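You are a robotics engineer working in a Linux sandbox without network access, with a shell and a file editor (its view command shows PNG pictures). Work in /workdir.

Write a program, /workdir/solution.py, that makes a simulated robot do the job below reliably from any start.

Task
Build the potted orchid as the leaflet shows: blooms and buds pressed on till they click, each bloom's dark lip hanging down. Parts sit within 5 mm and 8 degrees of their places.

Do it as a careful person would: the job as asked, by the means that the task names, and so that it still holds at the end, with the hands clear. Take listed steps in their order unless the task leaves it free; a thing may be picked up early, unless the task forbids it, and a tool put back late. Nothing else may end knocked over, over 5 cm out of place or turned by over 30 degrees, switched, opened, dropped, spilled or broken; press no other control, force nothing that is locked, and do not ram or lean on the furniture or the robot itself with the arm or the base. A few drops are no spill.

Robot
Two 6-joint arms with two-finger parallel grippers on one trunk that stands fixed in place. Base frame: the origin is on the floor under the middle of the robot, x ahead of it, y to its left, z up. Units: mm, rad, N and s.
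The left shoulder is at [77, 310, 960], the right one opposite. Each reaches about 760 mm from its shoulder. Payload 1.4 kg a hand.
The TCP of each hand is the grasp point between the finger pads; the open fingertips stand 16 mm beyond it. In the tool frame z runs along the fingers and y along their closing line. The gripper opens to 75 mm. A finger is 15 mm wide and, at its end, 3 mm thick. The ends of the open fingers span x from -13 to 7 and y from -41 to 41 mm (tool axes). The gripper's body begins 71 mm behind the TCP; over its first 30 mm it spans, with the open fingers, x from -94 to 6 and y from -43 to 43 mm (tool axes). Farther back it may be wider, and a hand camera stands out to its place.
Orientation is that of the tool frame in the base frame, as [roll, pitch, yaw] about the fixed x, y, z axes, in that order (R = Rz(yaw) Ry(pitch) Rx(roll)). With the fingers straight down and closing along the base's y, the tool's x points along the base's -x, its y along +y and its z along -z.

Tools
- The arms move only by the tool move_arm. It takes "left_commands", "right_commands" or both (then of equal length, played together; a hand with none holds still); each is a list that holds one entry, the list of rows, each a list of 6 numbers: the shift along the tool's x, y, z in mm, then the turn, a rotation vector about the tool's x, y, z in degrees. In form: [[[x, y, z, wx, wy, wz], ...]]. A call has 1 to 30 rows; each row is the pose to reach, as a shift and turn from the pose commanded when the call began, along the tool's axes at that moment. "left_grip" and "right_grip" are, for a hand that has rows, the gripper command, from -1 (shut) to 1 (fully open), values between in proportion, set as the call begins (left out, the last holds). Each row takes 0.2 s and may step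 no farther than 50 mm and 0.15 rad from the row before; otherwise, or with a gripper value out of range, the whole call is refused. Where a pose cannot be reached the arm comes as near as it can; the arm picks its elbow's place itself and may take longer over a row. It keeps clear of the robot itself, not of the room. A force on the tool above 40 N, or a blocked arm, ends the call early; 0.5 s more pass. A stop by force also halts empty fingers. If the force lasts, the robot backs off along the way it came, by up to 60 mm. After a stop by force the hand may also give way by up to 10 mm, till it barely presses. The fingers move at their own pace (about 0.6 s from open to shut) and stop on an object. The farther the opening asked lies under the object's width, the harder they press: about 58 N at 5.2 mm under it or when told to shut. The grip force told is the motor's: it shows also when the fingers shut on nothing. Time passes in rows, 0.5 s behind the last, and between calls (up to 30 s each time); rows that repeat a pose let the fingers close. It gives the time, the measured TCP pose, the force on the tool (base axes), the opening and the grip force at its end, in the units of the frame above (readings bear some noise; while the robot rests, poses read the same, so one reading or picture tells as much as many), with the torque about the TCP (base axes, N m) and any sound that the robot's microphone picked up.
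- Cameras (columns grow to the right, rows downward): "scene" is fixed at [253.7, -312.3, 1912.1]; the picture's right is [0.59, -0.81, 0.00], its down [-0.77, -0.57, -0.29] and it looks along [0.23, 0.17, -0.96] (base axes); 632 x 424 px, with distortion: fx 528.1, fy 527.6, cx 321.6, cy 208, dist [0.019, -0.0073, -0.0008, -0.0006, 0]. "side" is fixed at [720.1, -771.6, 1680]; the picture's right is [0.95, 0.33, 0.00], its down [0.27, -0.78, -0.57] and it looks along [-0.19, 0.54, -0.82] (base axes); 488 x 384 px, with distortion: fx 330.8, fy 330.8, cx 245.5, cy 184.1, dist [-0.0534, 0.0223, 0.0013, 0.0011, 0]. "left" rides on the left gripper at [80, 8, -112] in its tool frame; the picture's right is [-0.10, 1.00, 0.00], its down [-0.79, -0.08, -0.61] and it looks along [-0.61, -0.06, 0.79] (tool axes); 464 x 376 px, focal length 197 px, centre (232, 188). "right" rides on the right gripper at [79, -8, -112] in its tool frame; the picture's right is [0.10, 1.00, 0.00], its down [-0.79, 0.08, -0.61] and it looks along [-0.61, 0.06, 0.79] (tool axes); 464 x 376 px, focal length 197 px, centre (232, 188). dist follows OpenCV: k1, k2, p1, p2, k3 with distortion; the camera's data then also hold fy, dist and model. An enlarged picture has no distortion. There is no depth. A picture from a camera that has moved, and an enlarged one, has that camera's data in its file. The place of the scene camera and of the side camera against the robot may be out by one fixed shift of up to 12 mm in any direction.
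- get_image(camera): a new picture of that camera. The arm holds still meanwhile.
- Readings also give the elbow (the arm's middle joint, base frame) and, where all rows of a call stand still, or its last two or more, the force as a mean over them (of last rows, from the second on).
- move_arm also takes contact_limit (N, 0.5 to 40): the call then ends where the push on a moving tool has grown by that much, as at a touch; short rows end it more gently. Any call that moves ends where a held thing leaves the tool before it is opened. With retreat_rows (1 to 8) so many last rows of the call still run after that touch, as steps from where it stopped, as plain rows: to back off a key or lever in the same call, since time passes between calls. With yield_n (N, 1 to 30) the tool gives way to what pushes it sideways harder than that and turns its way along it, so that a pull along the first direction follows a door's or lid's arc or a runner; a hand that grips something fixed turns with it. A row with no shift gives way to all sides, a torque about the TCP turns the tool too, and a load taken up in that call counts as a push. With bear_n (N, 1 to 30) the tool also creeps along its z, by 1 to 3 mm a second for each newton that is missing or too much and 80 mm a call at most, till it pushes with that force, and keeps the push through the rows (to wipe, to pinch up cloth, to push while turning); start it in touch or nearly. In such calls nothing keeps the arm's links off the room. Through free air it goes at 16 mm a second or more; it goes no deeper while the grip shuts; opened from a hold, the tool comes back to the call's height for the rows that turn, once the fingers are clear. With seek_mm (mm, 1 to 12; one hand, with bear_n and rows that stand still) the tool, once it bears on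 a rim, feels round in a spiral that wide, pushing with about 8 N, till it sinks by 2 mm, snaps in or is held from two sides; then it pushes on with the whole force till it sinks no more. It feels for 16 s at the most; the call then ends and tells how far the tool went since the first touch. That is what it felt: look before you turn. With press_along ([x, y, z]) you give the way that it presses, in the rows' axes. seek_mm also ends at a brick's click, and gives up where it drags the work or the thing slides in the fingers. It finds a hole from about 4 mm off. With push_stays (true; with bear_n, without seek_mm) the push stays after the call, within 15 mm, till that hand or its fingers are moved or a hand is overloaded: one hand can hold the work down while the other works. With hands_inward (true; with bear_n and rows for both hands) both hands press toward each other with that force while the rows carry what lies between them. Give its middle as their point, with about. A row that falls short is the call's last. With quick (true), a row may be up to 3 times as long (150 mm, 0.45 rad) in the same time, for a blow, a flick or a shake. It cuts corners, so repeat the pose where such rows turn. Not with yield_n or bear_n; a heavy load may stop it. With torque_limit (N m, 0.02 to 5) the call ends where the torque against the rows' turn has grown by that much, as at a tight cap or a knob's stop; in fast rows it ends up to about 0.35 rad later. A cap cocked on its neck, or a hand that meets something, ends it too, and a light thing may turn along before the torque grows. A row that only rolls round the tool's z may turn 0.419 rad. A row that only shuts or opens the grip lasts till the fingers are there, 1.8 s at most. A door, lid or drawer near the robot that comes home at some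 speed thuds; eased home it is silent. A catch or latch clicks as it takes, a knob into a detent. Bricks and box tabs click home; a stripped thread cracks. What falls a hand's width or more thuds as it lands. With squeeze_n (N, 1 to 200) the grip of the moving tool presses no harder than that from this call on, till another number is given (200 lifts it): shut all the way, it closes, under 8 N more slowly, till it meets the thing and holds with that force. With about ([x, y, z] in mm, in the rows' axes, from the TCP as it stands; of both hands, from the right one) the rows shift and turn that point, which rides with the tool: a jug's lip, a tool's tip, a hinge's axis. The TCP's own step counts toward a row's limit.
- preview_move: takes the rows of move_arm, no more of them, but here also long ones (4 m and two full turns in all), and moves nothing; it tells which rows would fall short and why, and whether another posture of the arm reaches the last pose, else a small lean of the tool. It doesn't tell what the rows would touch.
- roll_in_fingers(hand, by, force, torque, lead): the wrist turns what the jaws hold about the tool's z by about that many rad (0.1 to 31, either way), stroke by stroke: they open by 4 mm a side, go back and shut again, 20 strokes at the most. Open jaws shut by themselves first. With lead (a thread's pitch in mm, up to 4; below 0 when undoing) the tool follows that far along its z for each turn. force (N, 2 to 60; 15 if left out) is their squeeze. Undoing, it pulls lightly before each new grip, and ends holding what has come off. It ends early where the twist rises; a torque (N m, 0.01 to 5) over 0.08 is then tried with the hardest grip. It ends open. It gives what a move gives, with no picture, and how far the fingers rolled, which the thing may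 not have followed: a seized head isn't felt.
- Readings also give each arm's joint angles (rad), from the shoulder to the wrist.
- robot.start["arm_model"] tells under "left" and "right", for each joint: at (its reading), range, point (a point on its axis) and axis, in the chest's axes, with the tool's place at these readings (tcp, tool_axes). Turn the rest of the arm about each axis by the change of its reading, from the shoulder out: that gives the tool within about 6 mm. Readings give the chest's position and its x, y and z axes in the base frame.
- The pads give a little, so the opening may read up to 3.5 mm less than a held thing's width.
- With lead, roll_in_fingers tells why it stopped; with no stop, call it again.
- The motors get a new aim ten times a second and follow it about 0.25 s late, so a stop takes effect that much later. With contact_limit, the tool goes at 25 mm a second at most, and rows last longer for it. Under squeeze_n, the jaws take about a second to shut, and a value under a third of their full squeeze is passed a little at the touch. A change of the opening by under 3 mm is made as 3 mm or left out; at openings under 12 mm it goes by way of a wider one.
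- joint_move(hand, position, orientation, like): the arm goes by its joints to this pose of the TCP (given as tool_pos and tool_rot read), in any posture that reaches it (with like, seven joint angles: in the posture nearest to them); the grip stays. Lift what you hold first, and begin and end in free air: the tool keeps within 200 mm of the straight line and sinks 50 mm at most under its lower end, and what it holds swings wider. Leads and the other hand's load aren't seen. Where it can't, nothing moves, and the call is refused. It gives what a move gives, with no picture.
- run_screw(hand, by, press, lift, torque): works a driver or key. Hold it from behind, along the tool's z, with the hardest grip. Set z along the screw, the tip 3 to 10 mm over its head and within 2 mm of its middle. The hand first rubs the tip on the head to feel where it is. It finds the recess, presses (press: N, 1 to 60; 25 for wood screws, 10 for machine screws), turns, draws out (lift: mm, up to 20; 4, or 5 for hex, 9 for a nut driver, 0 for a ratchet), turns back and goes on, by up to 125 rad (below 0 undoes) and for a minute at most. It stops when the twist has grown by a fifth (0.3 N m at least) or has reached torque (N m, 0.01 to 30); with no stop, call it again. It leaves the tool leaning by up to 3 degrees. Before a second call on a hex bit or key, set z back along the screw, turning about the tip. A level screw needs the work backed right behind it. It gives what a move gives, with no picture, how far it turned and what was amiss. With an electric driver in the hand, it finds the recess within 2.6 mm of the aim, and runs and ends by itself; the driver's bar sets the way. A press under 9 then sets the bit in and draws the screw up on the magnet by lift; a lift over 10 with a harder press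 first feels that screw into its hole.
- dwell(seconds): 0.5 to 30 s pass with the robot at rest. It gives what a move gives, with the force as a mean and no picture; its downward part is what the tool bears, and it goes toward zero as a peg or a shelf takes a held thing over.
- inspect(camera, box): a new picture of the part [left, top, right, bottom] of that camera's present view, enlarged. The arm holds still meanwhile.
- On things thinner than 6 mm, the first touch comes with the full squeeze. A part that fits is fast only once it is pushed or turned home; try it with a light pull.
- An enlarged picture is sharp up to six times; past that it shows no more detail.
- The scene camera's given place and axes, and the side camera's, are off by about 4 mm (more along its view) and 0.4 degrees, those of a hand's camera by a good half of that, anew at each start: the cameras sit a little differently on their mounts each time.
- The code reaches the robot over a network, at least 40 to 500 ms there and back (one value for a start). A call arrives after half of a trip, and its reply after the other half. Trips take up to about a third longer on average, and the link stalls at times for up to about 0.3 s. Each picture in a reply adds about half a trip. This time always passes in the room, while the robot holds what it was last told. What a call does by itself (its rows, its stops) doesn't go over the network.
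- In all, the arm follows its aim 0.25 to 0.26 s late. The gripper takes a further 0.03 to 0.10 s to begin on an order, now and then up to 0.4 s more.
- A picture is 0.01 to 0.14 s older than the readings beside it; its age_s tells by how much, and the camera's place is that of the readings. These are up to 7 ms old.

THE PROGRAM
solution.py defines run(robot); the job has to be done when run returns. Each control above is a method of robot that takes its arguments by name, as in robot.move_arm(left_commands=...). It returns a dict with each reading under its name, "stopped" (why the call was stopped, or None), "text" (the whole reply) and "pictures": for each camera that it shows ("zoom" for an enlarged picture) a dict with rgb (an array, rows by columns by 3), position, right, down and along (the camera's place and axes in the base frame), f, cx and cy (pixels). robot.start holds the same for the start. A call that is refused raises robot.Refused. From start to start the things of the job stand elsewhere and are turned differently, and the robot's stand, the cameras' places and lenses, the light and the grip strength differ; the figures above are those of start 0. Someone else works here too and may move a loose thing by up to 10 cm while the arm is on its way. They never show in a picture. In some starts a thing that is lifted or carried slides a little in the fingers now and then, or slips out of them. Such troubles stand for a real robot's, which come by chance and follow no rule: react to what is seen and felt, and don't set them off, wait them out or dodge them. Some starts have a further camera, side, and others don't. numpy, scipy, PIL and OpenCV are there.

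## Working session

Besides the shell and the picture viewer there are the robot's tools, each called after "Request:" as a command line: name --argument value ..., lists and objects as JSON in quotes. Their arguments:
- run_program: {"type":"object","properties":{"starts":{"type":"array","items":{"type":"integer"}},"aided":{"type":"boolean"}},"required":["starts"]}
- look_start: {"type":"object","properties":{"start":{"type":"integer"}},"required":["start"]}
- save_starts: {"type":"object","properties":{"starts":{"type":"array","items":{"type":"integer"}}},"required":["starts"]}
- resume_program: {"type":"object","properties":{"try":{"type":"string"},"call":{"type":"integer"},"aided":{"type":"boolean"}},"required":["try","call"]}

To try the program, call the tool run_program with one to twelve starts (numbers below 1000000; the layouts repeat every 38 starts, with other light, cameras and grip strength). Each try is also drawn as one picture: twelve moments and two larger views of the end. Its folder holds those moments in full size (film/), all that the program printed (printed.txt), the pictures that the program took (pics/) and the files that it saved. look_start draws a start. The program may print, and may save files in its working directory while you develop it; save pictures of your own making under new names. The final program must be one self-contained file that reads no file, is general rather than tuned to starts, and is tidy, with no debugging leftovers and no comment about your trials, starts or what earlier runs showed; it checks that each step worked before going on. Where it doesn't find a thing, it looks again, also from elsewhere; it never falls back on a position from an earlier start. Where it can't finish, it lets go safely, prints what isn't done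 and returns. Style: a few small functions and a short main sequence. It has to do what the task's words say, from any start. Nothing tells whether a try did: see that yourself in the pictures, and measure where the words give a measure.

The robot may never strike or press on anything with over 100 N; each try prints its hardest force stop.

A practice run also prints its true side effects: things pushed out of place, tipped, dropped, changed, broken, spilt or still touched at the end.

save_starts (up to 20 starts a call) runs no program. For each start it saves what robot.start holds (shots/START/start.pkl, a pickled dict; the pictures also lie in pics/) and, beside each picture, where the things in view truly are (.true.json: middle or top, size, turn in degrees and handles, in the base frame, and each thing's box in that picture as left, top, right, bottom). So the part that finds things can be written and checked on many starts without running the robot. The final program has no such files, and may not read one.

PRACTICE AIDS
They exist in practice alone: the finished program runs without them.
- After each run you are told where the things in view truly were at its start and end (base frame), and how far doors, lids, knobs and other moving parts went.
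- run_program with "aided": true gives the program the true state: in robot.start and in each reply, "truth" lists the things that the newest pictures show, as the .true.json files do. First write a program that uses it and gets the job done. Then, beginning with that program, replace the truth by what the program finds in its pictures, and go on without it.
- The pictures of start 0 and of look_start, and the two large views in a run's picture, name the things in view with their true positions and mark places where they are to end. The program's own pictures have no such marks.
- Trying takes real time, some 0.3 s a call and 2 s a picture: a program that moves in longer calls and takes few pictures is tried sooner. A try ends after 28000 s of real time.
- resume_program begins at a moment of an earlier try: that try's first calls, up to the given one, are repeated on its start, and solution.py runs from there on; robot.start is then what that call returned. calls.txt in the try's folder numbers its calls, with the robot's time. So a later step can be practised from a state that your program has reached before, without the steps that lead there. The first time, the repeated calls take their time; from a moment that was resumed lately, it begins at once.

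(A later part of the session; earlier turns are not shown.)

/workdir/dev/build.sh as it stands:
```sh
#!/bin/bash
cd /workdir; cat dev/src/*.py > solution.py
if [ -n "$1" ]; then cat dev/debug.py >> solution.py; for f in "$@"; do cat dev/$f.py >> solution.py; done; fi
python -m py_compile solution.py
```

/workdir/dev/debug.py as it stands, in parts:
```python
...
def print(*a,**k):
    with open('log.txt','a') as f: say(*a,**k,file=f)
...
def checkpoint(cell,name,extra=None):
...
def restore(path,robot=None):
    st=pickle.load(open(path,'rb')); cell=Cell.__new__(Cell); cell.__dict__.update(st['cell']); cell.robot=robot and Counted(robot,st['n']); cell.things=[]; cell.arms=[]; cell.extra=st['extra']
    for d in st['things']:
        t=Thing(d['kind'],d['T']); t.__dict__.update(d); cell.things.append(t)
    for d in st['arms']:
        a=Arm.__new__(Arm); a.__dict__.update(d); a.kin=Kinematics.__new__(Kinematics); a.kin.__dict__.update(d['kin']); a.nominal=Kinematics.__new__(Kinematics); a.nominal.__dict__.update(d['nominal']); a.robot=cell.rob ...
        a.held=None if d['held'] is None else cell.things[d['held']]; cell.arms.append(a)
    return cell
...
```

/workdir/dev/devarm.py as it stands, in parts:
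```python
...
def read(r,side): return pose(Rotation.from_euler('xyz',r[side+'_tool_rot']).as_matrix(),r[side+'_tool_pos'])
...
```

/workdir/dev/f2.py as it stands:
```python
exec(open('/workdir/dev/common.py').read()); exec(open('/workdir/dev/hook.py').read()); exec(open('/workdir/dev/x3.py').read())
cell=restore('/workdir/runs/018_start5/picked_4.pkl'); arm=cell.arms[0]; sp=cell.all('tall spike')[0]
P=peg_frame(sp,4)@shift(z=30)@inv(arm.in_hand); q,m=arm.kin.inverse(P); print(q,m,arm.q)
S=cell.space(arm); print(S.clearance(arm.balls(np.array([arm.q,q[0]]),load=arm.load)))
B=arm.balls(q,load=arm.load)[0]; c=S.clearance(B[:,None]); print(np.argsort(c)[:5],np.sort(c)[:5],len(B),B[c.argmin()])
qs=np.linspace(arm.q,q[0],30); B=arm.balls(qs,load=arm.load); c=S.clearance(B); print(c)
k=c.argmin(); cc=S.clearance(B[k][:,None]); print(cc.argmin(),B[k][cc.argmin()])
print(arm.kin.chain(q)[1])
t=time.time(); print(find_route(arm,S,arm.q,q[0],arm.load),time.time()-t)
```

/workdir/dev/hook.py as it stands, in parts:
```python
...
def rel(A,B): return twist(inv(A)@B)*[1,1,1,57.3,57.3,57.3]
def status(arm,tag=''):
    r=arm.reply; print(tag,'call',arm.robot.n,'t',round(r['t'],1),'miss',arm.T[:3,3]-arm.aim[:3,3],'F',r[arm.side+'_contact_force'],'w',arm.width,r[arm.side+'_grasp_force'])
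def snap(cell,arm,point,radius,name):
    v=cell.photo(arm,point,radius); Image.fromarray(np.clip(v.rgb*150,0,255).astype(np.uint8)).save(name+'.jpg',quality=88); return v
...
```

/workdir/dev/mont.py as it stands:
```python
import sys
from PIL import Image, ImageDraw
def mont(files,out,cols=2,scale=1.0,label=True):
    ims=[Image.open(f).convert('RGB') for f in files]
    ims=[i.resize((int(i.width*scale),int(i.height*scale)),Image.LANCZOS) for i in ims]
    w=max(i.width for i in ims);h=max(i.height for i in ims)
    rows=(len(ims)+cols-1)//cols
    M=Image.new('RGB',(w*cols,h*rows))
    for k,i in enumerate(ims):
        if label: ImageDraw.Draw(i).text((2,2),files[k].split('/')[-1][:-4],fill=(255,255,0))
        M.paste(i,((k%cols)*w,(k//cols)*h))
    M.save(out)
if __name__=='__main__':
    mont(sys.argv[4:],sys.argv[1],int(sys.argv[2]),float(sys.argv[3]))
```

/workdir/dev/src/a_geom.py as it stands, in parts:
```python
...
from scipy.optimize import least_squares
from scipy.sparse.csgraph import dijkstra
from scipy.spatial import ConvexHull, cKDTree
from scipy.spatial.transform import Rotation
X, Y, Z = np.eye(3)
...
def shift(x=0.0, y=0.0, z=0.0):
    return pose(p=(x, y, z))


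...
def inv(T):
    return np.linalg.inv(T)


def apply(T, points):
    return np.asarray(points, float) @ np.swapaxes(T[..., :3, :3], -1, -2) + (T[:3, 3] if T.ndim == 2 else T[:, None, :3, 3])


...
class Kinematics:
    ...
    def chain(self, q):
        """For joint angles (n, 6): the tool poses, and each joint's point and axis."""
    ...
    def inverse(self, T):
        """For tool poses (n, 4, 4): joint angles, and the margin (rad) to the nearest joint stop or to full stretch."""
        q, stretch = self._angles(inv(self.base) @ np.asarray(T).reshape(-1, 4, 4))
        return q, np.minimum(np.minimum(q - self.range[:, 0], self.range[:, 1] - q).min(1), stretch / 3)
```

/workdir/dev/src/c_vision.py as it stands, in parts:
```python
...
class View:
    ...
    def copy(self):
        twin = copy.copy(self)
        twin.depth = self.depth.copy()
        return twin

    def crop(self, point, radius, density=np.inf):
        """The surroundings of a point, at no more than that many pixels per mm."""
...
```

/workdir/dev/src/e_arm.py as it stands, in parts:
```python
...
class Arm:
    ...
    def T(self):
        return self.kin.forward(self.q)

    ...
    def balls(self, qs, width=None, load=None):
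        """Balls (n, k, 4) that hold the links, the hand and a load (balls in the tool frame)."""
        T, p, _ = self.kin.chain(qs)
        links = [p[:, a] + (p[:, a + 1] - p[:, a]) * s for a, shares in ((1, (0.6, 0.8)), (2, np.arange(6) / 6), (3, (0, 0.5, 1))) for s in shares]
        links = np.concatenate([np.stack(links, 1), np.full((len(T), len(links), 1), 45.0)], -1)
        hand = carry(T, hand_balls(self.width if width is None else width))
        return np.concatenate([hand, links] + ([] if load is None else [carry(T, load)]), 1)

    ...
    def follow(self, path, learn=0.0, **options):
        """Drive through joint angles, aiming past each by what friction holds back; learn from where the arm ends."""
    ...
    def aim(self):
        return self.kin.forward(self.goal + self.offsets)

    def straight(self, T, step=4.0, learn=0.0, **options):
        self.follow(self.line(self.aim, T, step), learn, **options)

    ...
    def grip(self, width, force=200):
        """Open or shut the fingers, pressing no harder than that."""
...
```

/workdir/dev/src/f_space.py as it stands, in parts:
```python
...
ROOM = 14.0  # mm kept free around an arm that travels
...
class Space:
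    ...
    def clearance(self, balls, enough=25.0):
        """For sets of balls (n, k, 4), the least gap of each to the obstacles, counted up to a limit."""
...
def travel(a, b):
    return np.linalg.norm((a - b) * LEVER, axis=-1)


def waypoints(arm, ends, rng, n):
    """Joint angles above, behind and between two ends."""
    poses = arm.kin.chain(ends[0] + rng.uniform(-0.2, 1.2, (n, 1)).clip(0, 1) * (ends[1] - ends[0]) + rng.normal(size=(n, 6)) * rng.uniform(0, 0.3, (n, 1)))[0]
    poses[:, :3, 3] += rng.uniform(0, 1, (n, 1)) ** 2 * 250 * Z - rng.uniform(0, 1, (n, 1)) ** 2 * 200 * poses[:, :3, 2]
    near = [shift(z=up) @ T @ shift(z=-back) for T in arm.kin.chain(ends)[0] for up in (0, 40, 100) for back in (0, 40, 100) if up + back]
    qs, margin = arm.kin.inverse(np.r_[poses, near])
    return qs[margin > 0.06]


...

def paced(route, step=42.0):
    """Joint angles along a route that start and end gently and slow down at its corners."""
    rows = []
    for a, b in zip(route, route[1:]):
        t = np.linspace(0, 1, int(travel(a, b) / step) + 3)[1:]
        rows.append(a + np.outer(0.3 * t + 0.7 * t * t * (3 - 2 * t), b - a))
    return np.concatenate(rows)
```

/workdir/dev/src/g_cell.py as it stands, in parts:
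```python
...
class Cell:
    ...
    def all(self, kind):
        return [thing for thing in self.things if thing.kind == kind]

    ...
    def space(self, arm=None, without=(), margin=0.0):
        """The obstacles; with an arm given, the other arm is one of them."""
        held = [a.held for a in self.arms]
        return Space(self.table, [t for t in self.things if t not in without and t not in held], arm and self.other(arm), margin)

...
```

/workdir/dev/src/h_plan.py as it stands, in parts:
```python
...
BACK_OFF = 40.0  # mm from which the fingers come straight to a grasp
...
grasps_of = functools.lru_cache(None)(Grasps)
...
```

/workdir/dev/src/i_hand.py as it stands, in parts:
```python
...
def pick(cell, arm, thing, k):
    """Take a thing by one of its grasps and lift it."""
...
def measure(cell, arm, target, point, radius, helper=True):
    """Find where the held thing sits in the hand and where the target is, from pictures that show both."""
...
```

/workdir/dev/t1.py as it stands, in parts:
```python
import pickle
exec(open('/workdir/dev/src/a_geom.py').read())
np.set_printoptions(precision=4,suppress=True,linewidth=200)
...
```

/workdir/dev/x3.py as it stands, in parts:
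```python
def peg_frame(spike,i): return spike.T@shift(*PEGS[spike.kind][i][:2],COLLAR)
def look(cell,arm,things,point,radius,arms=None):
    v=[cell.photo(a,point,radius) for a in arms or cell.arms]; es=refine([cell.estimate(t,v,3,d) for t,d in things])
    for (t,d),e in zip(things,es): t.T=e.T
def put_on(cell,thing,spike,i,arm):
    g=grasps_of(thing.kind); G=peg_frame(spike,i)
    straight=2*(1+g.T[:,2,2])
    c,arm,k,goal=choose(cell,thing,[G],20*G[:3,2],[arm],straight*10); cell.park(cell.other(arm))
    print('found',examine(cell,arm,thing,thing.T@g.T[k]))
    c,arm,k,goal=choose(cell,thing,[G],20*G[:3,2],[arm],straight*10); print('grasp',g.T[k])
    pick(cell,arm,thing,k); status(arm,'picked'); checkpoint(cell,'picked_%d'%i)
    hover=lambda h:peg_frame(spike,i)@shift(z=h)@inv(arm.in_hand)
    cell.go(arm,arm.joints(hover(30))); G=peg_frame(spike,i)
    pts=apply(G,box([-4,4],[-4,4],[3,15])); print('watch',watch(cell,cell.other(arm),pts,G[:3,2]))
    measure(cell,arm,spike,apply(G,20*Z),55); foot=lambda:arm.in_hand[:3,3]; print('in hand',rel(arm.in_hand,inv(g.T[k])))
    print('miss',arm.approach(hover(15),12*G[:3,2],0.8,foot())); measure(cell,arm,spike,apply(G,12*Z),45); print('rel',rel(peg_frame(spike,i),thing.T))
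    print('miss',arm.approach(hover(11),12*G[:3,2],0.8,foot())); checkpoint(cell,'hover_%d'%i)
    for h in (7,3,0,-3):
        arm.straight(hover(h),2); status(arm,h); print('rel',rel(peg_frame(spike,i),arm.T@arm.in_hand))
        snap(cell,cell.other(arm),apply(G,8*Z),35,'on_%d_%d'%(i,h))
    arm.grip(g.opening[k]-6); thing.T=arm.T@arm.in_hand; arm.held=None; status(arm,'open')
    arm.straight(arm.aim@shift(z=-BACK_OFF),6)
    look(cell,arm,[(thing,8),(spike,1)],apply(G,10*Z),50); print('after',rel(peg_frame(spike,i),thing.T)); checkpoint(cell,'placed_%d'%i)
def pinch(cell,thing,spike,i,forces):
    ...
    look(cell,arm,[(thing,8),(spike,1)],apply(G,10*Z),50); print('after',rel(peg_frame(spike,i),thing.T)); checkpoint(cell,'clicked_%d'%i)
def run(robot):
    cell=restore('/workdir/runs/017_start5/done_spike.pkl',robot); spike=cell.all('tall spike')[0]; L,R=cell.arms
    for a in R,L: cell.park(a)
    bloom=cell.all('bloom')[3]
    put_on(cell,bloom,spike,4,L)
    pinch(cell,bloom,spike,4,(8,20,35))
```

```bash
cd /workdir; python - <<'E'
s=open('dev/src/f_space.py').read()
a=s.index('def waypoints'); b=s.index('def paced')
s=s[:a]+'''def waypoints(arm, ends, n=500):
    """Joint angles to try on the way: behind and above its ends at first, then farther and farther afield."""
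    rng = np.random.default_rng(0)
    near = [shift(z=up) @ T @ shift(z=-back) for up, back in ((0, 50), (50, 0), (70, 70), (0, 120), (150, 0)) for T in arm.kin.chain(ends)[0]]
    qs, margin = arm.kin.inverse(np.array(near))
    mixed = ends[0] + rng.uniform(-0.3, 1.3, (n, 6)).clip(0, 1) * (ends[1] - ends[0])
    spread = np.linspace(0.2, 0.7, n)[:, None]
    far = (mixed + spread * (rng.normal(size=(n, 6)) - Y.take([0, 1, 0, 0, 0, 0]))).clip(*(arm.kin.range + [0.08, -0.08]).T)
    return np.r_[qs[margin > 0.06], far]


def find_route(arm, space, start, goal, load=None):
    """Joint angles between which the arm can travel in straight joint moves, or None. A tree of ways grows from either end."""
    ends = np.array([start, goal])
    at_ends = space.clearance(arm.balls(ends, load=load))

    def advance(a, b):
        """b if the way there is free, else a place short of the obstacle."""
        qs = np.linspace(a, b, int(travel(a, b) / 12) + 2)
        need = np.minimum(ROOM, (at_ends - 1.5 + 0.08 * travel(qs[:, None], ends)).min(1))
        for i in range(0, len(qs), 16):
            blocked = space.clearance(arm.balls(qs[i:i + 16], load=load), ROOM) < need[i:i + 16]
            if blocked.any():
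                return qs[max(i + blocked.argmax() - 4, 0)]
        return b

    def extend(tree, target):
        way = min(tree, key=lambda way: travel(way[-1], target))
        tree.append(way + [advance(way[-1], target)])
        return tree[-1]

    def shorten(route):
        k = next(k for k in range(len(route) - 1, 0, -1) if k == 1 or advance(route[0], route[k]) is route[k])
        return [route[0]] + (shorten(route[k:]) if k < len(route) - 1 else [route[k]])

    if advance(start, goal) is goal:
        return ends
    trees = [[start]], [[goal]]
    for i, target in enumerate(waypoints(arm, ends) if at_ends.min() > -8 else ()):
        one = extend(trees[i % 2], target)
        two = extend(trees[1 - i % 2], one[-1])
        if two[-1] is one[-1]:
            route = (one + two[-2::-1])[::1 - 2 * (i % 2)]
            for _ in range(2):
                route = shorten([q for a, b in zip(route, route[1:]) for q in np.linspace(a, b, 3, endpoint=False)] + route[-1:])[::-1]
            return np.array(route)
    return None


'''+s[b:]
s=s.replace("- Y.take([0, 1, 0, 0, 0, 0])","- np.eye(6)[1]")
open('dev/src/f_space.py','w').write(s)
s=open('dev/src/a_geom.py').read().replace("from scipy.sparse.csgraph import dijkstra\n",""); open('dev/src/a_geom.py','w').write(s)
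E
python dev/f2.py | tail -8
python - <<'E'
s=open('/workdir/dev/x3.py').read()
s=s.replace("""    pick(cell,arm,thing,k); status(arm,'picked'); checkpoint(cell,'picked_%d'%i)
""","""    pick(cell,arm,thing,k); status(arm,'picked'); checkpoint(cell,'picked_%d'%i,k); put_held(cell,spike,i,arm,k)
def put_held(cell,spike,i,arm,k):
    thing=arm.held; g=grasps_of(thing.kind)
""").replace("print('in hand',rel(arm.in_hand,inv(g.T[k])))","print('in hand',arm.in_hand)").replace("arm.grip(g.opening[k]-6)","arm.grip(arm.width+12)")
s=s[:s.index('def run(')]+'''def run(robot):
    cell=restore('/workdir/runs/018_start5/picked_4.pkl',robot); spike=cell.all('tall spike')[0]; L,R=cell.arms
    bloom=L.held
    put_held(cell,spike,4,L,0)
    pinch(cell,bloom,spike,4,(8,20,35))
'''
open('/workdir/dev/x3.py','w').write(s)
E
dev/build.sh hook x3
```

```text
  [ 182.63  124.49 1003.83]
  [ 226.53   64.53 1042.67]
  [ 259.5    77.2  1003.21]]]
[[ 0.    0.49  1.97  0.71  1.55  0.53]
 [ 0.07  0.11  1.98 -0.93  1.8   0.  ]
 [ 0.59  0.09  2.   -0.61  2.38  0.44]
 [ 0.96  0.06  2.51 -0.98  2.86 -0.32]
 [ 0.96  0.25  2.57 -1.25  2.86 -0.32]] 0.5986347198486328
```

Request:
resume_program --try "018_start5" --call 167

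```text
start 5: the program ran to its end; ended at 504 s after 55 calls; force stops 0; side effects: none; picture: runs/019_start5/film.png
truly, at the start (base frame, mm): orchid pot middle [470.0, 34.0, 779.0], turned -69.0 degrees; long orchid leaf middle [325.0, -34.0, 770.0], turned 0.0 degrees; long orchid leaf middle [325.0, 102.0, 770.0], turned 0.0 degrees; short orchid leaf middle [305.0, 34.0, 770.0], turned 0.0 degrees; short orchid leaf middle [305.0, -102.0, 770.0], turned 0.0 degrees; tall flower spike middle [470.0, 299.0, 759.0], turned -25.0 degrees; short flower spike middle [516.0, -326.0, 759.0], turned -153.0 degrees; orchid bloom middle [280.0, 205.0, 757.0], turned -88.0 degrees; orchid bloom middle [354.0, 207.0, 757.0], turned -53.0 degrees; orchid bloom middle [278.0, 279.0, 757.0], turned -108.0 degrees; orchid bloom middle [352.0, 281.0, 757.0], turned -38.0 degrees; orchid bloom middle [227.0, 356.0, 749.0], turned -29.0 degrees; orchid bloom middle [350.0, 355.0, 757.0], turned -133.0 degrees; orchid bud middle [317.0, 525.0, 747.0], turned 53.0 degrees; orchid bloom middle [215.0, -231.0, 749.0], turned -155.0 degrees; orchid bloom middle [367.0, -171.0, 757.0], turned -57.0 degrees
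truly, at the end (base frame, mm): orchid pot middle [470.0, 34.0, 779.0], turned -69.0 degrees; long orchid leaf middle [325.0, -35.0, 770.0], turned 0.0 degrees; long orchid leaf middle [438.0, 119.0, 818.0], turned 111.0 degrees; short orchid leaf middle [304.0, 33.0, 770.0], turned 0.0 degrees; short orchid leaf middle [305.0, -103.0, 770.0], turned 0.0 degrees; tall flower spike middle [427.0, 129.0, 897.0], turned -69.0 degrees; short flower spike middle [516.0, -326.0, 759.0], turned -153.0 degrees; orchid bloom middle [280.0, 205.0, 757.0], turned -88.0 degrees; orchid bloom middle [354.0, 207.0, 757.0], turned -53.0 degrees; orchid bloom middle [278.0, 279.0, 757.0], turned -108.0 degrees; orchid bloom middle [469.0, 147.0, 749.0], turned -110.0 degrees; orchid bloom middle [227.0, 356.0, 749.0], turned -29.0 degrees; orchid bloom middle [350.0, 355.0, 757.0], turned -133.0 degrees; orchid bud middle [317.0, 525.0, 747.0], turned 53.0 degrees; orchid bloom middle [215.0, -231.0, 749.0], turned -155.0 degrees; orchid bloom middle [367.0, -171.0, 757.0], turned -57.0 degrees
```

```bash
cd /workdir; cat runs/019_start5/log.txt | cut -c1-250; cd runs/019_start5; ls *.jpg; python ../../dev/mont.py ../../pics/a.png 4 0.75 on_4_7.jpg on_4_3.jpg on_4_0.jpg on_4_-3.jpg pinch_4_0.jpg pinch_4_8.jpg pinch_4_20.jpg pinch_4_35.jpg; python ../../dev/mont.py ../../pics/b.png 1 1 fit001.jpg fit002.jpg fit003.jpg
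```

```text
watch True
  fit fit001 [0.8, 0.9] moved [array([-0.33, -0.97, -0.65, -0.36,  0.19, -0.31]), array([ 0.02, -1.59, -0.3 , -0.35,  0.61,  0.24])]
in hand [[-0.33 -0.94 -0.    1.99]
 [-0.94  0.33 -0.   -0.  ]
 [ 0.   -0.   -1.   20.49]
 [ 0.    0.    0.    1.  ]]
miss [ 0.57  0.04 -0.24]
  fit fit002 [0.86, 0.91] moved [array([ 0.03,  0.16, -0.24,  0.11,  0.18,  0.04]), array([ 0.36,  0.35, -1.36,  0.25, -0.16, -0.04])]
rel [-0.35 -0.4  15.04 -0.14  0.85  0.45]
miss [-0.33  0.02 -0.22]
CHECKPOINT hover_4 call 183 t 447 cpu 3
7 call 184 t 447.9 miss [ 0.25 -0.18  0.59] F [-3.9, 2.3, -0.3] w 42.5 19.5
rel [ 0.32  0.54  6.8   0.17 -0.01  0.29]
3 call 186 t 449.3 miss [ 0.27 -0.08  1.4 ] F [-5.3, 3.9, 1.2] w 42.5 19.5
rel [ 0.26  1.36  2.74  0.21 -0.01  0.51]
0 call 188 t 450.7 miss [ 0.93 -0.63  1.8 ] F [-4.0, 3.4, 2.0] w 42.5 19.2
rel [ 1.07  1.76 -0.69  0.24 -0.18  0.44]
-3 call 190 t 452.0 miss [ 0.5  -1.08  2.17] F [-4.8, 3.6, 1.0] w 42.5 19.7
rel [ 1.39  2.14 -3.12  0.26 -0.29  0.49]
  [192] TXT heard: thud
open call 193 t 453.9 miss [1.5  0.13 1.89] F [-4.3, 2.8, 0.9] w 54.4 0.1
  fit fit003 [0.0, 0.86] moved [array([-0.2 , -0.65, -0.41,  0.7 , -0.21, -0.01]), array([-0.03,  1.68,  0.15, -0.33,  0.13, -0.13])]
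after [-0.05 -0.71 -4.25  1.31 -0.35  0.89]
CHECKPOINT placed_4 call 196 t 456 cpu 3
pinch 0.0 left [[ -0.33   0.93   0.13 417.7 ]
 [  0.87   0.36  -0.34 152.79]
 [ -0.36  -0.    -0.93 969.37]
 [  0.     0.     0.     1.  ]]
watch True
  fit fit004 [0.0, 0.46] moved [array([-0.,  0., -0.,  0.,  0.,  0.]), array([-2.02,  0.55,  1.71, -0.03, -1.05,  0.06])]
at call 207 t 490.1 miss [ 0.3  -0.82 -0.1 ] F [1.4, 0.4, 2.6] w 51.4 0.1
CHECKPOINT pinch_4 call 207 t 490 cpu 4
pinched 8 call 210 t 494.8 miss [ 0.89 -0.6  -1.17] F [-0.3, 0.8, 4.3] w 15.5 10.3
pinched 20 call 213 t 497.0 miss [ 0.99 -0.49 -1.17] F [-0.6, 0.5, 3.3] w 15.2 18.4
pinched 35 call 216 t 499.2 miss [ 0.99 -0.5  -1.18] F [-0.3, 1.0, 3.6] w 15.2 29.6
  fit fit005 [0.0, 0.38] moved [array([-0.,  0.,  0.,  0.,  0.,  0.]), array([ 0.86,  0.56, -2.74,  1.66, -0.55, -0.45])]
after [-0.14 -2.57 -5.25 -0.32  1.27  1.26]
CHECKPOINT clicked_4 call 222 t 504 cpu 4
fit001.jpg
fit002.jpg
fit003.jpg
fit004.jpg
fit005.jpg
on_4_-3.jpg
on_4_0.jpg
on_4_3.jpg
on_4_7.jpg
pinch_4_0.jpg
pinch_4_20.jpg
pinch_4_35.jpg
pinch_4_8.jpg
```

View /workdir/pics/a.png

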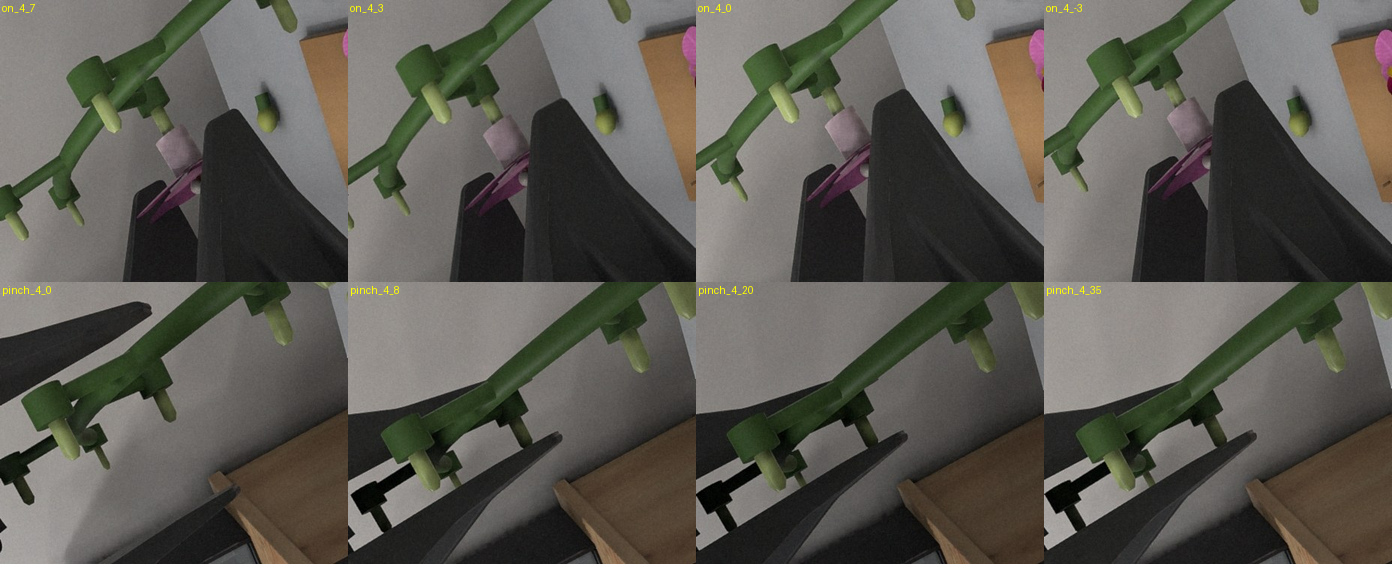

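View /workdir/pics/b.png

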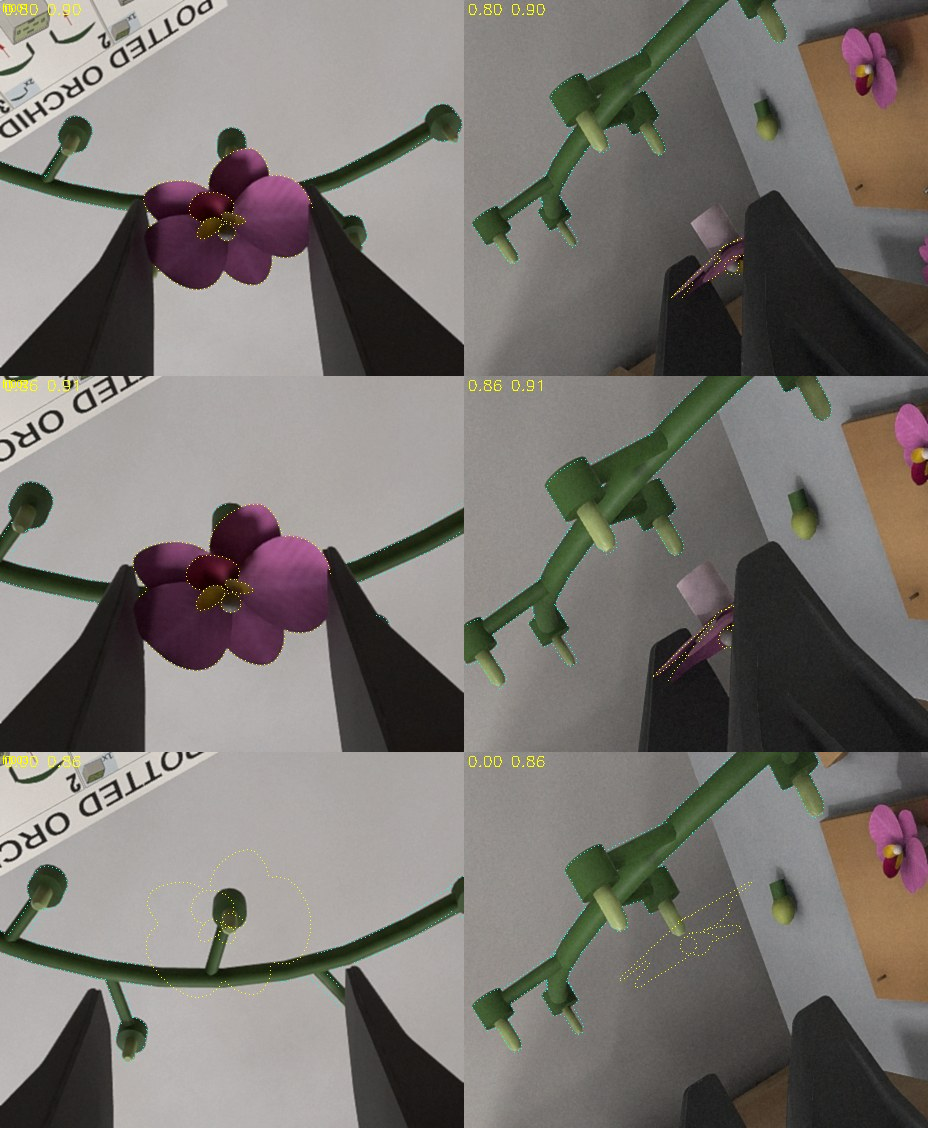

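```bash
cd /workdir; python - <<'E'
from PIL import Image
import numpy as np
ims=[Image.open(f'runs/019_start5/on_4_{h}.jpg').crop((130,60,310,240)).resize((540,540),Image.BICUBIC) for h in (7,0,-3)]
Image.fromarray(np.concatenate([np.array(i) for i in ims],1)).save('pics/a.png')
E
ls runs/019_start5/pics | head -30
```

```text
210_zoom.json
210_zoom.png
211_zoom.json
211_zoom.png
214_zoom.json
214_zoom.png
215_zoom.json
215_zoom.png
224_zoom.json
224_zoom.png
226_zoom.json
226_zoom.png
228_zoom.json
228_zoom.png
230_zoom.json
230_zoom.png
234_zoom.json
234_zoom.png
235_zoom.json
235_zoom.png
245_zoom.json
245_zoom.png
249_zoom.json
249_zoom.png
252_zoom.json
252_zoom.png
255_zoom.json
255_zoom.png
258_zoom.json
258_zoom.png
```

View /workdir/pics/a.png

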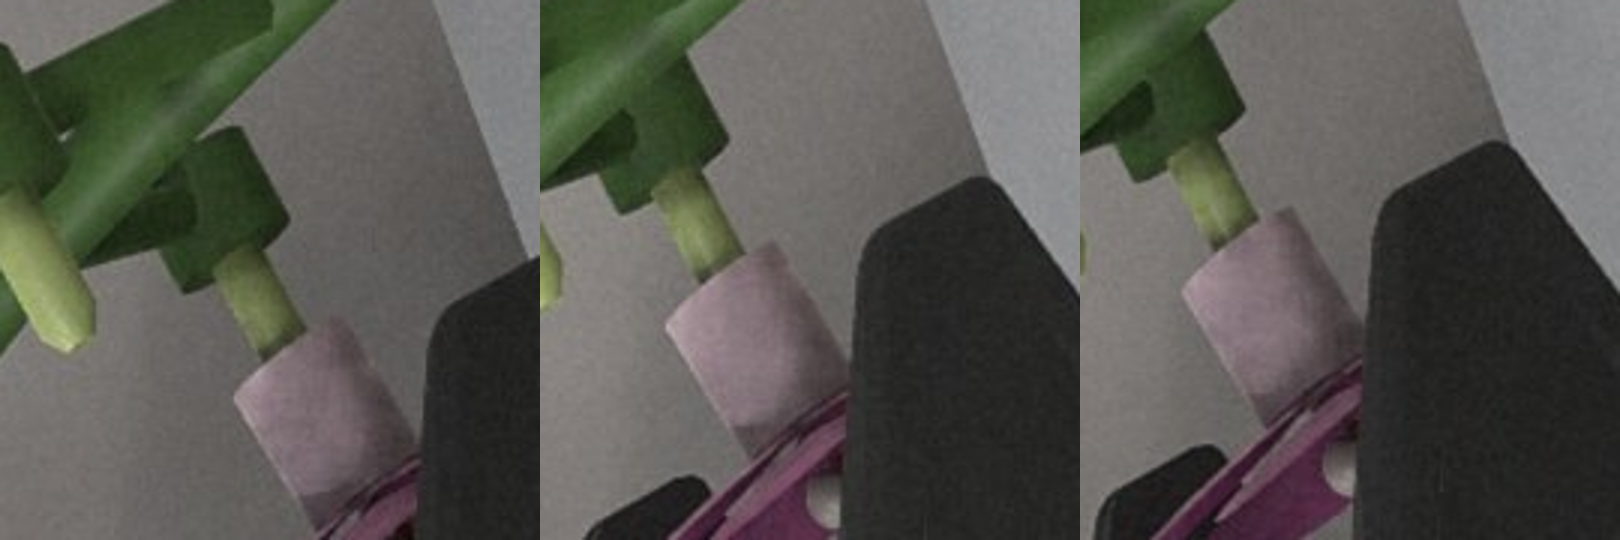

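```bash
cd /workdir; cat > dev/x4.py <<'E'
def run(robot):
    cell=restore('/workdir/runs/019_start5/hover_4.pkl',robot); spike=cell.all('tall spike')[0]; L,R=cell.arms; arm=L; thing=L.held; i=4
    G=peg_frame(spike,i); H=arm.in_hand.copy(); S0=spike.T.copy()
    at=lambda x,y,h:G@shift(x,y,h)@inv(H)
    def see(tag):
        status(arm,tag); now=arm.T@H; spike.T=now@inv(thing.T)@spike.T if tag!='a5' else spike.T
        pair=measure(cell,arm,spike,apply(now,2*Z),40); print('   rel',rel(peg_frame(spike,i),thing.T),'spike',rel(S0,spike.T))
    arm.straight(at(0,0,5),2); see('a5')
    arm.straight(at(0,0,-4),2); see('a-4')
    arm.follow(arm.kin.inverse(np.array([at(r*np.cos(a),r*np.sin(a),-4) for a,r in zip(np.linspace(0,4*np.pi,24),np.r_[np.linspace(0.5,2,20),1.5,1,.5,0])]))[0]); see('wiggled')
    for h in (-12,-20,-28):
        arm.straight(at(0,0,h),2); see(h)
    arm.follow(arm.kin.inverse(np.array([at(r*np.cos(a),r*np.sin(a),-28) for a,r in zip(np.linspace(0,4*np.pi,24),np.r_[np.linspace(0.5,2,20),1.5,1,.5,0])]))[0]); see('wiggled')
    arm.straight(at(0,0,0),2); see('back')
    arm.grip(arm.width+12); snap(cell,R,apply(G,8*Z),35,'open')
E
dev/build.sh hook x3 x4
```

```text
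(no output)
```

Request:
resume_program --try "019_start5" --call 183

```text
start 5: the program ran to its end; ended at 476 s after 27 calls; force stops 0; side effects: none; picture: runs/020_start5/film.png
truly, at the start (base frame, mm): orchid pot middle [470.0, 34.0, 779.0], turned -69.0 degrees; long orchid leaf middle [325.0, -34.0, 770.0], turned 0.0 degrees; long orchid leaf middle [325.0, 102.0, 770.0], turned 0.0 degrees; short orchid leaf middle [305.0, 34.0, 770.0], turned 0.0 degrees; short orchid leaf middle [305.0, -102.0, 770.0], turned 0.0 degrees; tall flower spike middle [470.0, 299.0, 759.0], turned -25.0 degrees; short flower spike middle [516.0, -326.0, 759.0], turned -153.0 degrees; orchid bloom middle [280.0, 205.0, 757.0], turned -88.0 degrees; orchid bloom middle [354.0, 207.0, 757.0], turned -53.0 degrees; orchid bloom middle [278.0, 279.0, 757.0], turned -108.0 degrees; orchid bloom middle [352.0, 281.0, 757.0], turned -38.0 degrees; orchid bloom middle [227.0, 356.0, 749.0], turned -29.0 degrees; orchid bloom middle [350.0, 355.0, 757.0], turned -133.0 degrees; orchid bud middle [317.0, 525.0, 747.0], turned 53.0 degrees; orchid bloom middle [215.0, -231.0, 749.0], turned -155.0 degrees; orchid bloom middle [367.0, -171.0, 757.0], turned -57.0 degrees
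truly, at the end (base frame, mm): orchid pot middle [472.0, 38.0, 779.0], turned -74.0 degrees; long orchid leaf middle [325.0, -35.0, 770.0], turned 0.0 degrees; long orchid leaf middle [446.0, 125.0, 818.0], turned 106.0 degrees; short orchid leaf middle [304.0, 33.0, 770.0], turned 0.0 degrees; short orchid leaf middle [305.0, -103.0, 770.0], turned 0.0 degrees; tall flower spike middle [437.0, 137.0, 897.0], turned -74.0 degrees; short flower spike middle [516.0, -326.0, 759.0], turned -153.0 degrees; orchid bloom middle [280.0, 205.0, 757.0], turned -88.0 degrees; orchid bloom middle [354.0, 207.0, 757.0], turned -53.0 degrees; orchid bloom middle [278.0, 279.0, 757.0], turned -108.0 degrees; orchid bloom middle [570.0, 161.0, 751.0], turned 112.0 degrees; orchid bloom middle [227.0, 356.0, 749.0], turned -29.0 degrees; orchid bloom middle [350.0, 355.0, 757.0], turned -133.0 degrees; orchid bud middle [317.0, 525.0, 747.0], turned 53.0 degrees; orchid bloom middle [311.0, -490.0, 749.0], turned 43.0 degrees; orchid bloom middle [364.0, -245.0, 757.0], turned -42.0 degrees
```

```bash
cd /workdir; cat runs/020_start5/log.txt | cut -c1-200; cd runs/020_start5; python ../../dev/mont.py ../../pics/a.png 2 0.8 fit00[1-8].jpg
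```

```text
a5 call 184 t 448.1 miss [ 0.18 -0.67  1.11] F [-4.6, 3.3, 0.7] w 42.5 19.1
  fit fit001 [0.88, 0.89] moved [array([ 0.11,  0.18, -0.25,  0.14, -0.14,  0.02]), array([ 0.28,  0.55, -1.37, -0.77, -0.58, -0.01])]
   rel [0.52 0.87 9.38 1.12 0.61 0.46] spike [ 0.28  0.55 -1.37 -0.77 -0.58 -0.01]
a-4 call 187 t 450.5 miss [-0.13 -1.01  1.77] F [-4.6, 2.9, 1.0] w 42.5 19.4
  fit fit002 [0.88, 0.94] moved [array([ 0.1 ,  0.18, -0.35, -0.01, -0.02, -0.05]), array([-0.32, -0.16,  8.03,  0.85, -3.81, -0.67])]
   rel [-1.04  0.16  5.57  0.38  4.32  1.08] spike [ 0.29  0.73 -0.95  0.05 -4.51 -0.61]
wiggled call 190 t 456.8 miss [ 0.78 -1.07  1.66] F [1.9, -4.1, -3.0] w 42.5 19.2
  fit fit003 [0.9, 0.9] moved [array([ 0.08,  0.12, -0.13,  0.16, -0.06,  0.01]), array([-2.71, -0.31, -0.84,  0.03,  1.42, -0.54])]
   rel [-0.52  0.16  2.8   0.6   2.84  1.67] spike [-0.51  0.64 -1.27 -0.15 -3.08 -0.77]
-12 call 193 t 459.1 miss [ 0.13 -1.68  1.86] F [-6.3, 3.3, 1.4] w 42.5 19.6
  fit fit004 [0.88, 0.93] moved [array([-0.12, -0.14,  0.25, -0.05,  0.13, -0.02]), array([ 0.88,  0.65,  6.26,  0.01, -3.83,  0.08])]
   rel [-0.88 -0.01  3.71  0.85  6.68  1.46] spike [ 0.05  0.42 -0.31 -0.43 -7.1  -0.85]
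-20 call 196 t 461.2 miss [-0.9  -2.87  1.82] F [-6.7, 2.7, 2.3] w 42.5 19.1
  fit fit005 [0.87, 0.93] moved [array([ 0.02,  0.  ,  0.03,  0.11, -0.05,  0.  ]), array([-1.12,  0.08,  5.76, -0.06, -3.34, -0.34])]
   rel [-0.78 -0.34  4.61  1.3   9.97  1.77] spike [ -0.77   0.42  -0.19  -0.64 -10.51  -1.08]
-28 call 199 t 463.3 miss [-0.87 -1.74  1.75] F [-7.4, 2.9, 1.4] w 42.5 19.3
  fit fit006 [0.84, 0.92] moved [array([-0.03,  0.04,  0.03,  0.19,  0.05,  0.06]), array([-0.62,  0.09,  5.4 , -0.05, -3.38, -0.19])]
   rel [-0.79 -0.33  5.54  1.88 13.43  1.91] spike [ -3.     0.34  -2.66  -0.92 -13.79  -1.18]
wiggled call 202 t 469.5 miss [-0.71 -0.8   1.94] F [1.4, -5.3, -3.0] w 42.5 19.4
  fit fit007 [0.85, 0.92] moved [array([ 0.03,  0.04, -0.03,  0.07, -0.1 , -0.02]), array([-0.26,  0.63, -2.44,  0.76, -0.35,  0.02])]
   rel [-0.69 -0.48  5.58  1.75 13.67  1.76] spike [ -3.93   0.4   -2.68  -0.96 -13.98  -1.17]
back call 205 t 474.0 miss [-0.12  0.96  1.32] F [3.9, -3.2, -2.3] w 42.5 19.9
  fit fit008 [0.82, 0.07] moved [array([ 0.02, -0.11,  0.03, -0.17, -0.14, -0.06]), array([-2.93,  0.79,  1.25,  0.26,  0.69, -0.64])]
   rel [ 0.09 -2.26  1.51  1.86 12.76  2.35] spike [ -5.66   2.18  26.26  -1.16 -12.7   -0.89]
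  [208] TXT heard: thud
```

View /workdir/pics/a.png

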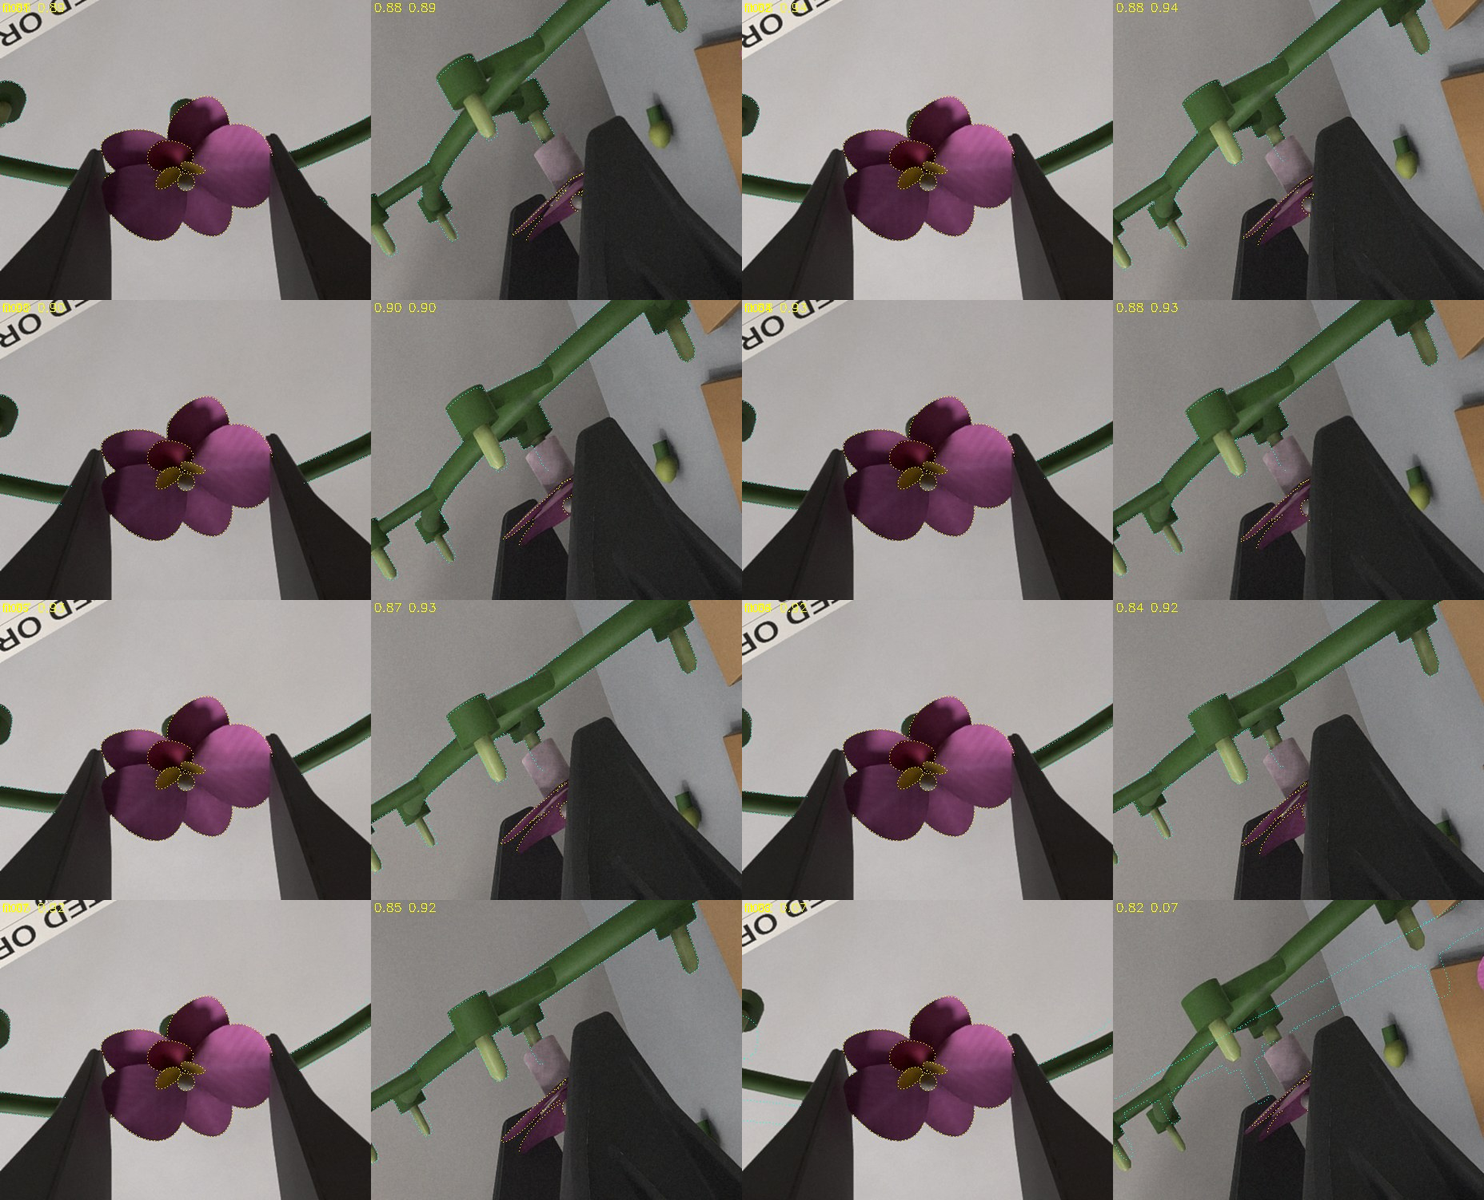

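```bash
cd /workdir; cat > dev/x4.py <<'E'
def run(robot):
    cell=restore('/workdir/runs/019_start5/hover_4.pkl',robot); spike=cell.all('tall spike')[0]; L,R=cell.arms; arm=L; thing=L.held; i=4
    G=peg_frame(spike,i); H=arm.in_hand.copy(); S0=spike.T.copy()
    at=lambda x,y,h:G@shift(x,y,h)@inv(H)
    def see(tag):
        status(arm,tag); now=arm.T@H
        pair=measure(cell,arm,spike,apply(now,2*Z),40); print('   rel',rel(peg_frame(spike,i),thing.T),'spike',rel(S0,spike.T))
    def helix(h0,h1,turns,r):
        n=10*turns; rs=np.minimum(r,np.minimum(np.arange(1,n+1),np.arange(n)[::-1])*0.4)
        arm.follow(arm.kin.inverse(np.array([at(r*np.cos(a),r*np.sin(a),h) for a,r,h in zip(np.linspace(0,2*turns*np.pi,n),rs,np.linspace(h0,h1,n))]))[0])
    helix(9,4,2,1.2); see('h4')
    helix(4,0,2,1.2); see('h0')
    helix(0,-3,2,1.2); see('h-3')
    arm.grip(arm.width+12); thing.T=arm.T@arm.in_hand; arm.held=None; status(arm,'open')
    look(cell,arm,[(thing,8),(spike,1)],apply(G,10*Z),50); print('open',rel(peg_frame(spike,i),thing.T))
    arm.straight(arm.aim@shift(z=-BACK_OFF),6); robot.dwell(seconds=20); cell.robot.n+=1
    look(cell,arm,[(thing,8),(spike,1)],apply(G,10*Z),50); print('after',rel(peg_frame(spike,i),thing.T)); checkpoint(cell,'placed_%d'%i)
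    pinch(cell,thing,spike,4,(8,20,35))
E
dev/build.sh hook x3 x4
```

```text
(no output)
```

Request:
resume_program --try "019_start5" --call 183

```text
start 5: the program ran to its end; ended at 537 s after 43 calls; force stops 0; side effects: none; picture: runs/021_start5/film.png
truly, at the start (base frame, mm): orchid pot middle [470.0, 34.0, 779.0], turned -69.0 degrees; long orchid leaf middle [325.0, -34.0, 770.0], turned 0.0 degrees; long orchid leaf middle [325.0, 102.0, 770.0], turned 0.0 degrees; short orchid leaf middle [305.0, 34.0, 770.0], turned 0.0 degrees; short orchid leaf middle [305.0, -102.0, 770.0], turned 0.0 degrees; tall flower spike middle [470.0, 299.0, 759.0], turned -25.0 degrees; short flower spike middle [516.0, -326.0, 759.0], turned -153.0 degrees; orchid bloom middle [280.0, 205.0, 757.0], turned -88.0 degrees; orchid bloom middle [354.0, 207.0, 757.0], turned -53.0 degrees; orchid bloom middle [278.0, 279.0, 757.0], turned -108.0 degrees; orchid bloom middle [352.0, 281.0, 757.0], turned -38.0 degrees; orchid bloom middle [227.0, 356.0, 749.0], turned -29.0 degrees; orchid bloom middle [350.0, 355.0, 757.0], turned -133.0 degrees; orchid bud middle [317.0, 525.0, 747.0], turned 53.0 degrees; orchid bloom middle [215.0, -231.0, 749.0], turned -155.0 degrees; orchid bloom middle [367.0, -171.0, 757.0], turned -57.0 degrees
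truly, at the end (base frame, mm): orchid pot middle [470.0, 34.0, 779.0], turned -69.0 degrees; long orchid leaf middle [325.0, -35.0, 770.0], turned 0.0 degrees; long orchid leaf middle [438.0, 119.0, 818.0], turned 111.0 degrees; short orchid leaf middle [304.0, 33.0, 770.0], turned 0.0 degrees; short orchid leaf middle [305.0, -103.0, 770.0], turned 0.0 degrees; tall flower spike middle [430.0, 131.0, 898.0], turned -69.0 degrees; short flower spike middle [516.0, -326.0, 759.0], turned -153.0 degrees; orchid bloom middle [280.0, 205.0, 757.0], turned -88.0 degrees; orchid bloom middle [354.0, 207.0, 757.0], turned -53.0 degrees; orchid bloom middle [278.0, 279.0, 757.0], turned -108.0 degrees; orchid bloom middle [413.0, 153.0, 963.0], turned -69.0 degrees; orchid bloom middle [227.0, 356.0, 749.0], turned -29.0 degrees; orchid bloom middle [350.0, 355.0, 757.0], turned -133.0 degrees; orchid bud middle [317.0, 525.0, 747.0], turned 53.0 degrees; orchid bloom middle [215.0, -231.0, 749.0], turned -155.0 degrees; orchid bloom middle [367.0, -171.0, 757.0], turned -57.0 degrees
```

```bash
cd /workdir; cat runs/021_start5/log.txt | cut -c1-200; cd runs/021_start5; python ../../dev/mont.py ../../pics/a.png 2 0.7 fit00[2-7].jpg;  python ../../dev/mont.py ../../pics/b.png 4 0.7 pinch_4_0.jpg pinch_4_8.jpg pinch_4_20.jpg pinch_4_35.jpg
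```

```text
h4 call 184 t 451.5 miss [0.89 0.64 1.32] F [2.3, -4.5, -3.8] w 42.5 19.1
  fit fit001 [0.88, 0.9] moved [array([ 0.12,  0.16, -0.21,  0.13, -0.2 , -0.03]), array([-0.01,  0.62, -1.19, -0.58, -1.47, -0.16])]
   rel [-0.33  0.51  8.4   0.84  1.17  0.92] spike [-0.01  0.62 -1.19 -0.58 -1.48 -0.16]
h0 call 187 t 457.1 miss [ 0.44 -0.17  0.5 ] F [0.7, -3.0, -3.1] w 42.5 19.1
  fit fit002 [0.89, 0.89] moved [array([ 0.16,  0.34, -0.51,  0.18, -0.04, -0.02]), array([-0.22, -0.14, -0.41, -0.1 ,  0.7 , -0.13])]
   rel [-0.37 -0.06  4.08  1.11  0.49  1.22] spike [-0.22  0.47 -1.6  -0.67 -0.78 -0.29]
h-3 call 190 t 462.5 miss [ 0.79 -0.21  1.3 ] F [2.3, -5.3, -3.4] w 42.5 19.5
  fit fit003 [0.89, 0.9] moved [array([-0.09, -0.21,  0.26, -0.2 ,  0.04, -0.03]), array([-0.06,  0.16,  0.62,  0.17, -1.46, -0.21])]
   rel [-0.57 -0.08  2.85  0.79  1.85  1.41] spike [-0.29  0.64 -0.99 -0.5  -2.25 -0.49]
open call 194 t 464.7 miss [0.7  0.07 1.08] F [2.5, -4.2, -3.4] w 54.4 0.1
  fit fit004 [0.91, 0.86] moved [array([-0.96,  1.22,  3.93,  2.69, -0.3 ,  0.58]), array([-0.22,  1.2 ,  0.03, -0.23,  1.96,  0.3 ])]
open [-0.58  0.17  3.67  3.67 -0.49  1.51]
  fit fit005 [0.88, 0.84] moved [array([ 0.36, -0.2 ,  0.72,  0.67,  0.24,  0.18]), array([ 0.48, -0.31,  1.67, -0.34,  0.16,  0.06])]
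after [-0.53  0.3   3.48  4.68 -0.43  1.65]
CHECKPOINT placed_4 call 200 t 468 cpu 2
pinch 0.0 left [[ -0.33   0.94   0.11 419.99]
 [  0.87   0.35  -0.34 153.62]
 [ -0.36  -0.01  -0.93 969.43]
 [  0.     0.     0.     1.  ]]
watch True
  fit fit006 [0.5, 0.55] moved [array([-0.87, -0.81, -0.23, -0.44,  0.11, -0.35]), array([-2.06,  1.47,  2.1 , -0.62, -0.41,  0.16])]
at call 211 t 521.7 miss [-0.59 -0.39 -0.12] F [2.0, 0.8, 4.1] w 51.4 0.0
CHECKPOINT pinch_4 call 211 t 522 cpu 3
pinched 8 call 214 t 528.3 miss [ 0.31 -0.09 -1.05] F [-1.5, 0.8, 1.1] w 27.0 10.6
pinched 20 call 217 t 530.5 miss [ 0.31 -0.09 -1.05] F [-1.1, 0.6, 1.9] w 26.6 18.3
  [219] TXT heard: snap
pinched 35 call 220 t 532.8 miss [ 0.51 -0.09 -1.04] F [0.1, 1.1, 2.2] w 25.2 29.8
  fit fit007 [0.65, 0.73] moved [array([-0.56,  1.8 , -2.23, -5.08,  0.62, -0.03]), array([ 0.47,  0.22, -0.65,  0.24,  0.58, -0.08])]
after [-0.15 -0.12  0.53 -0.49  0.09  1.19]
CHECKPOINT clicked_4 call 226 t 537 cpu 3
```

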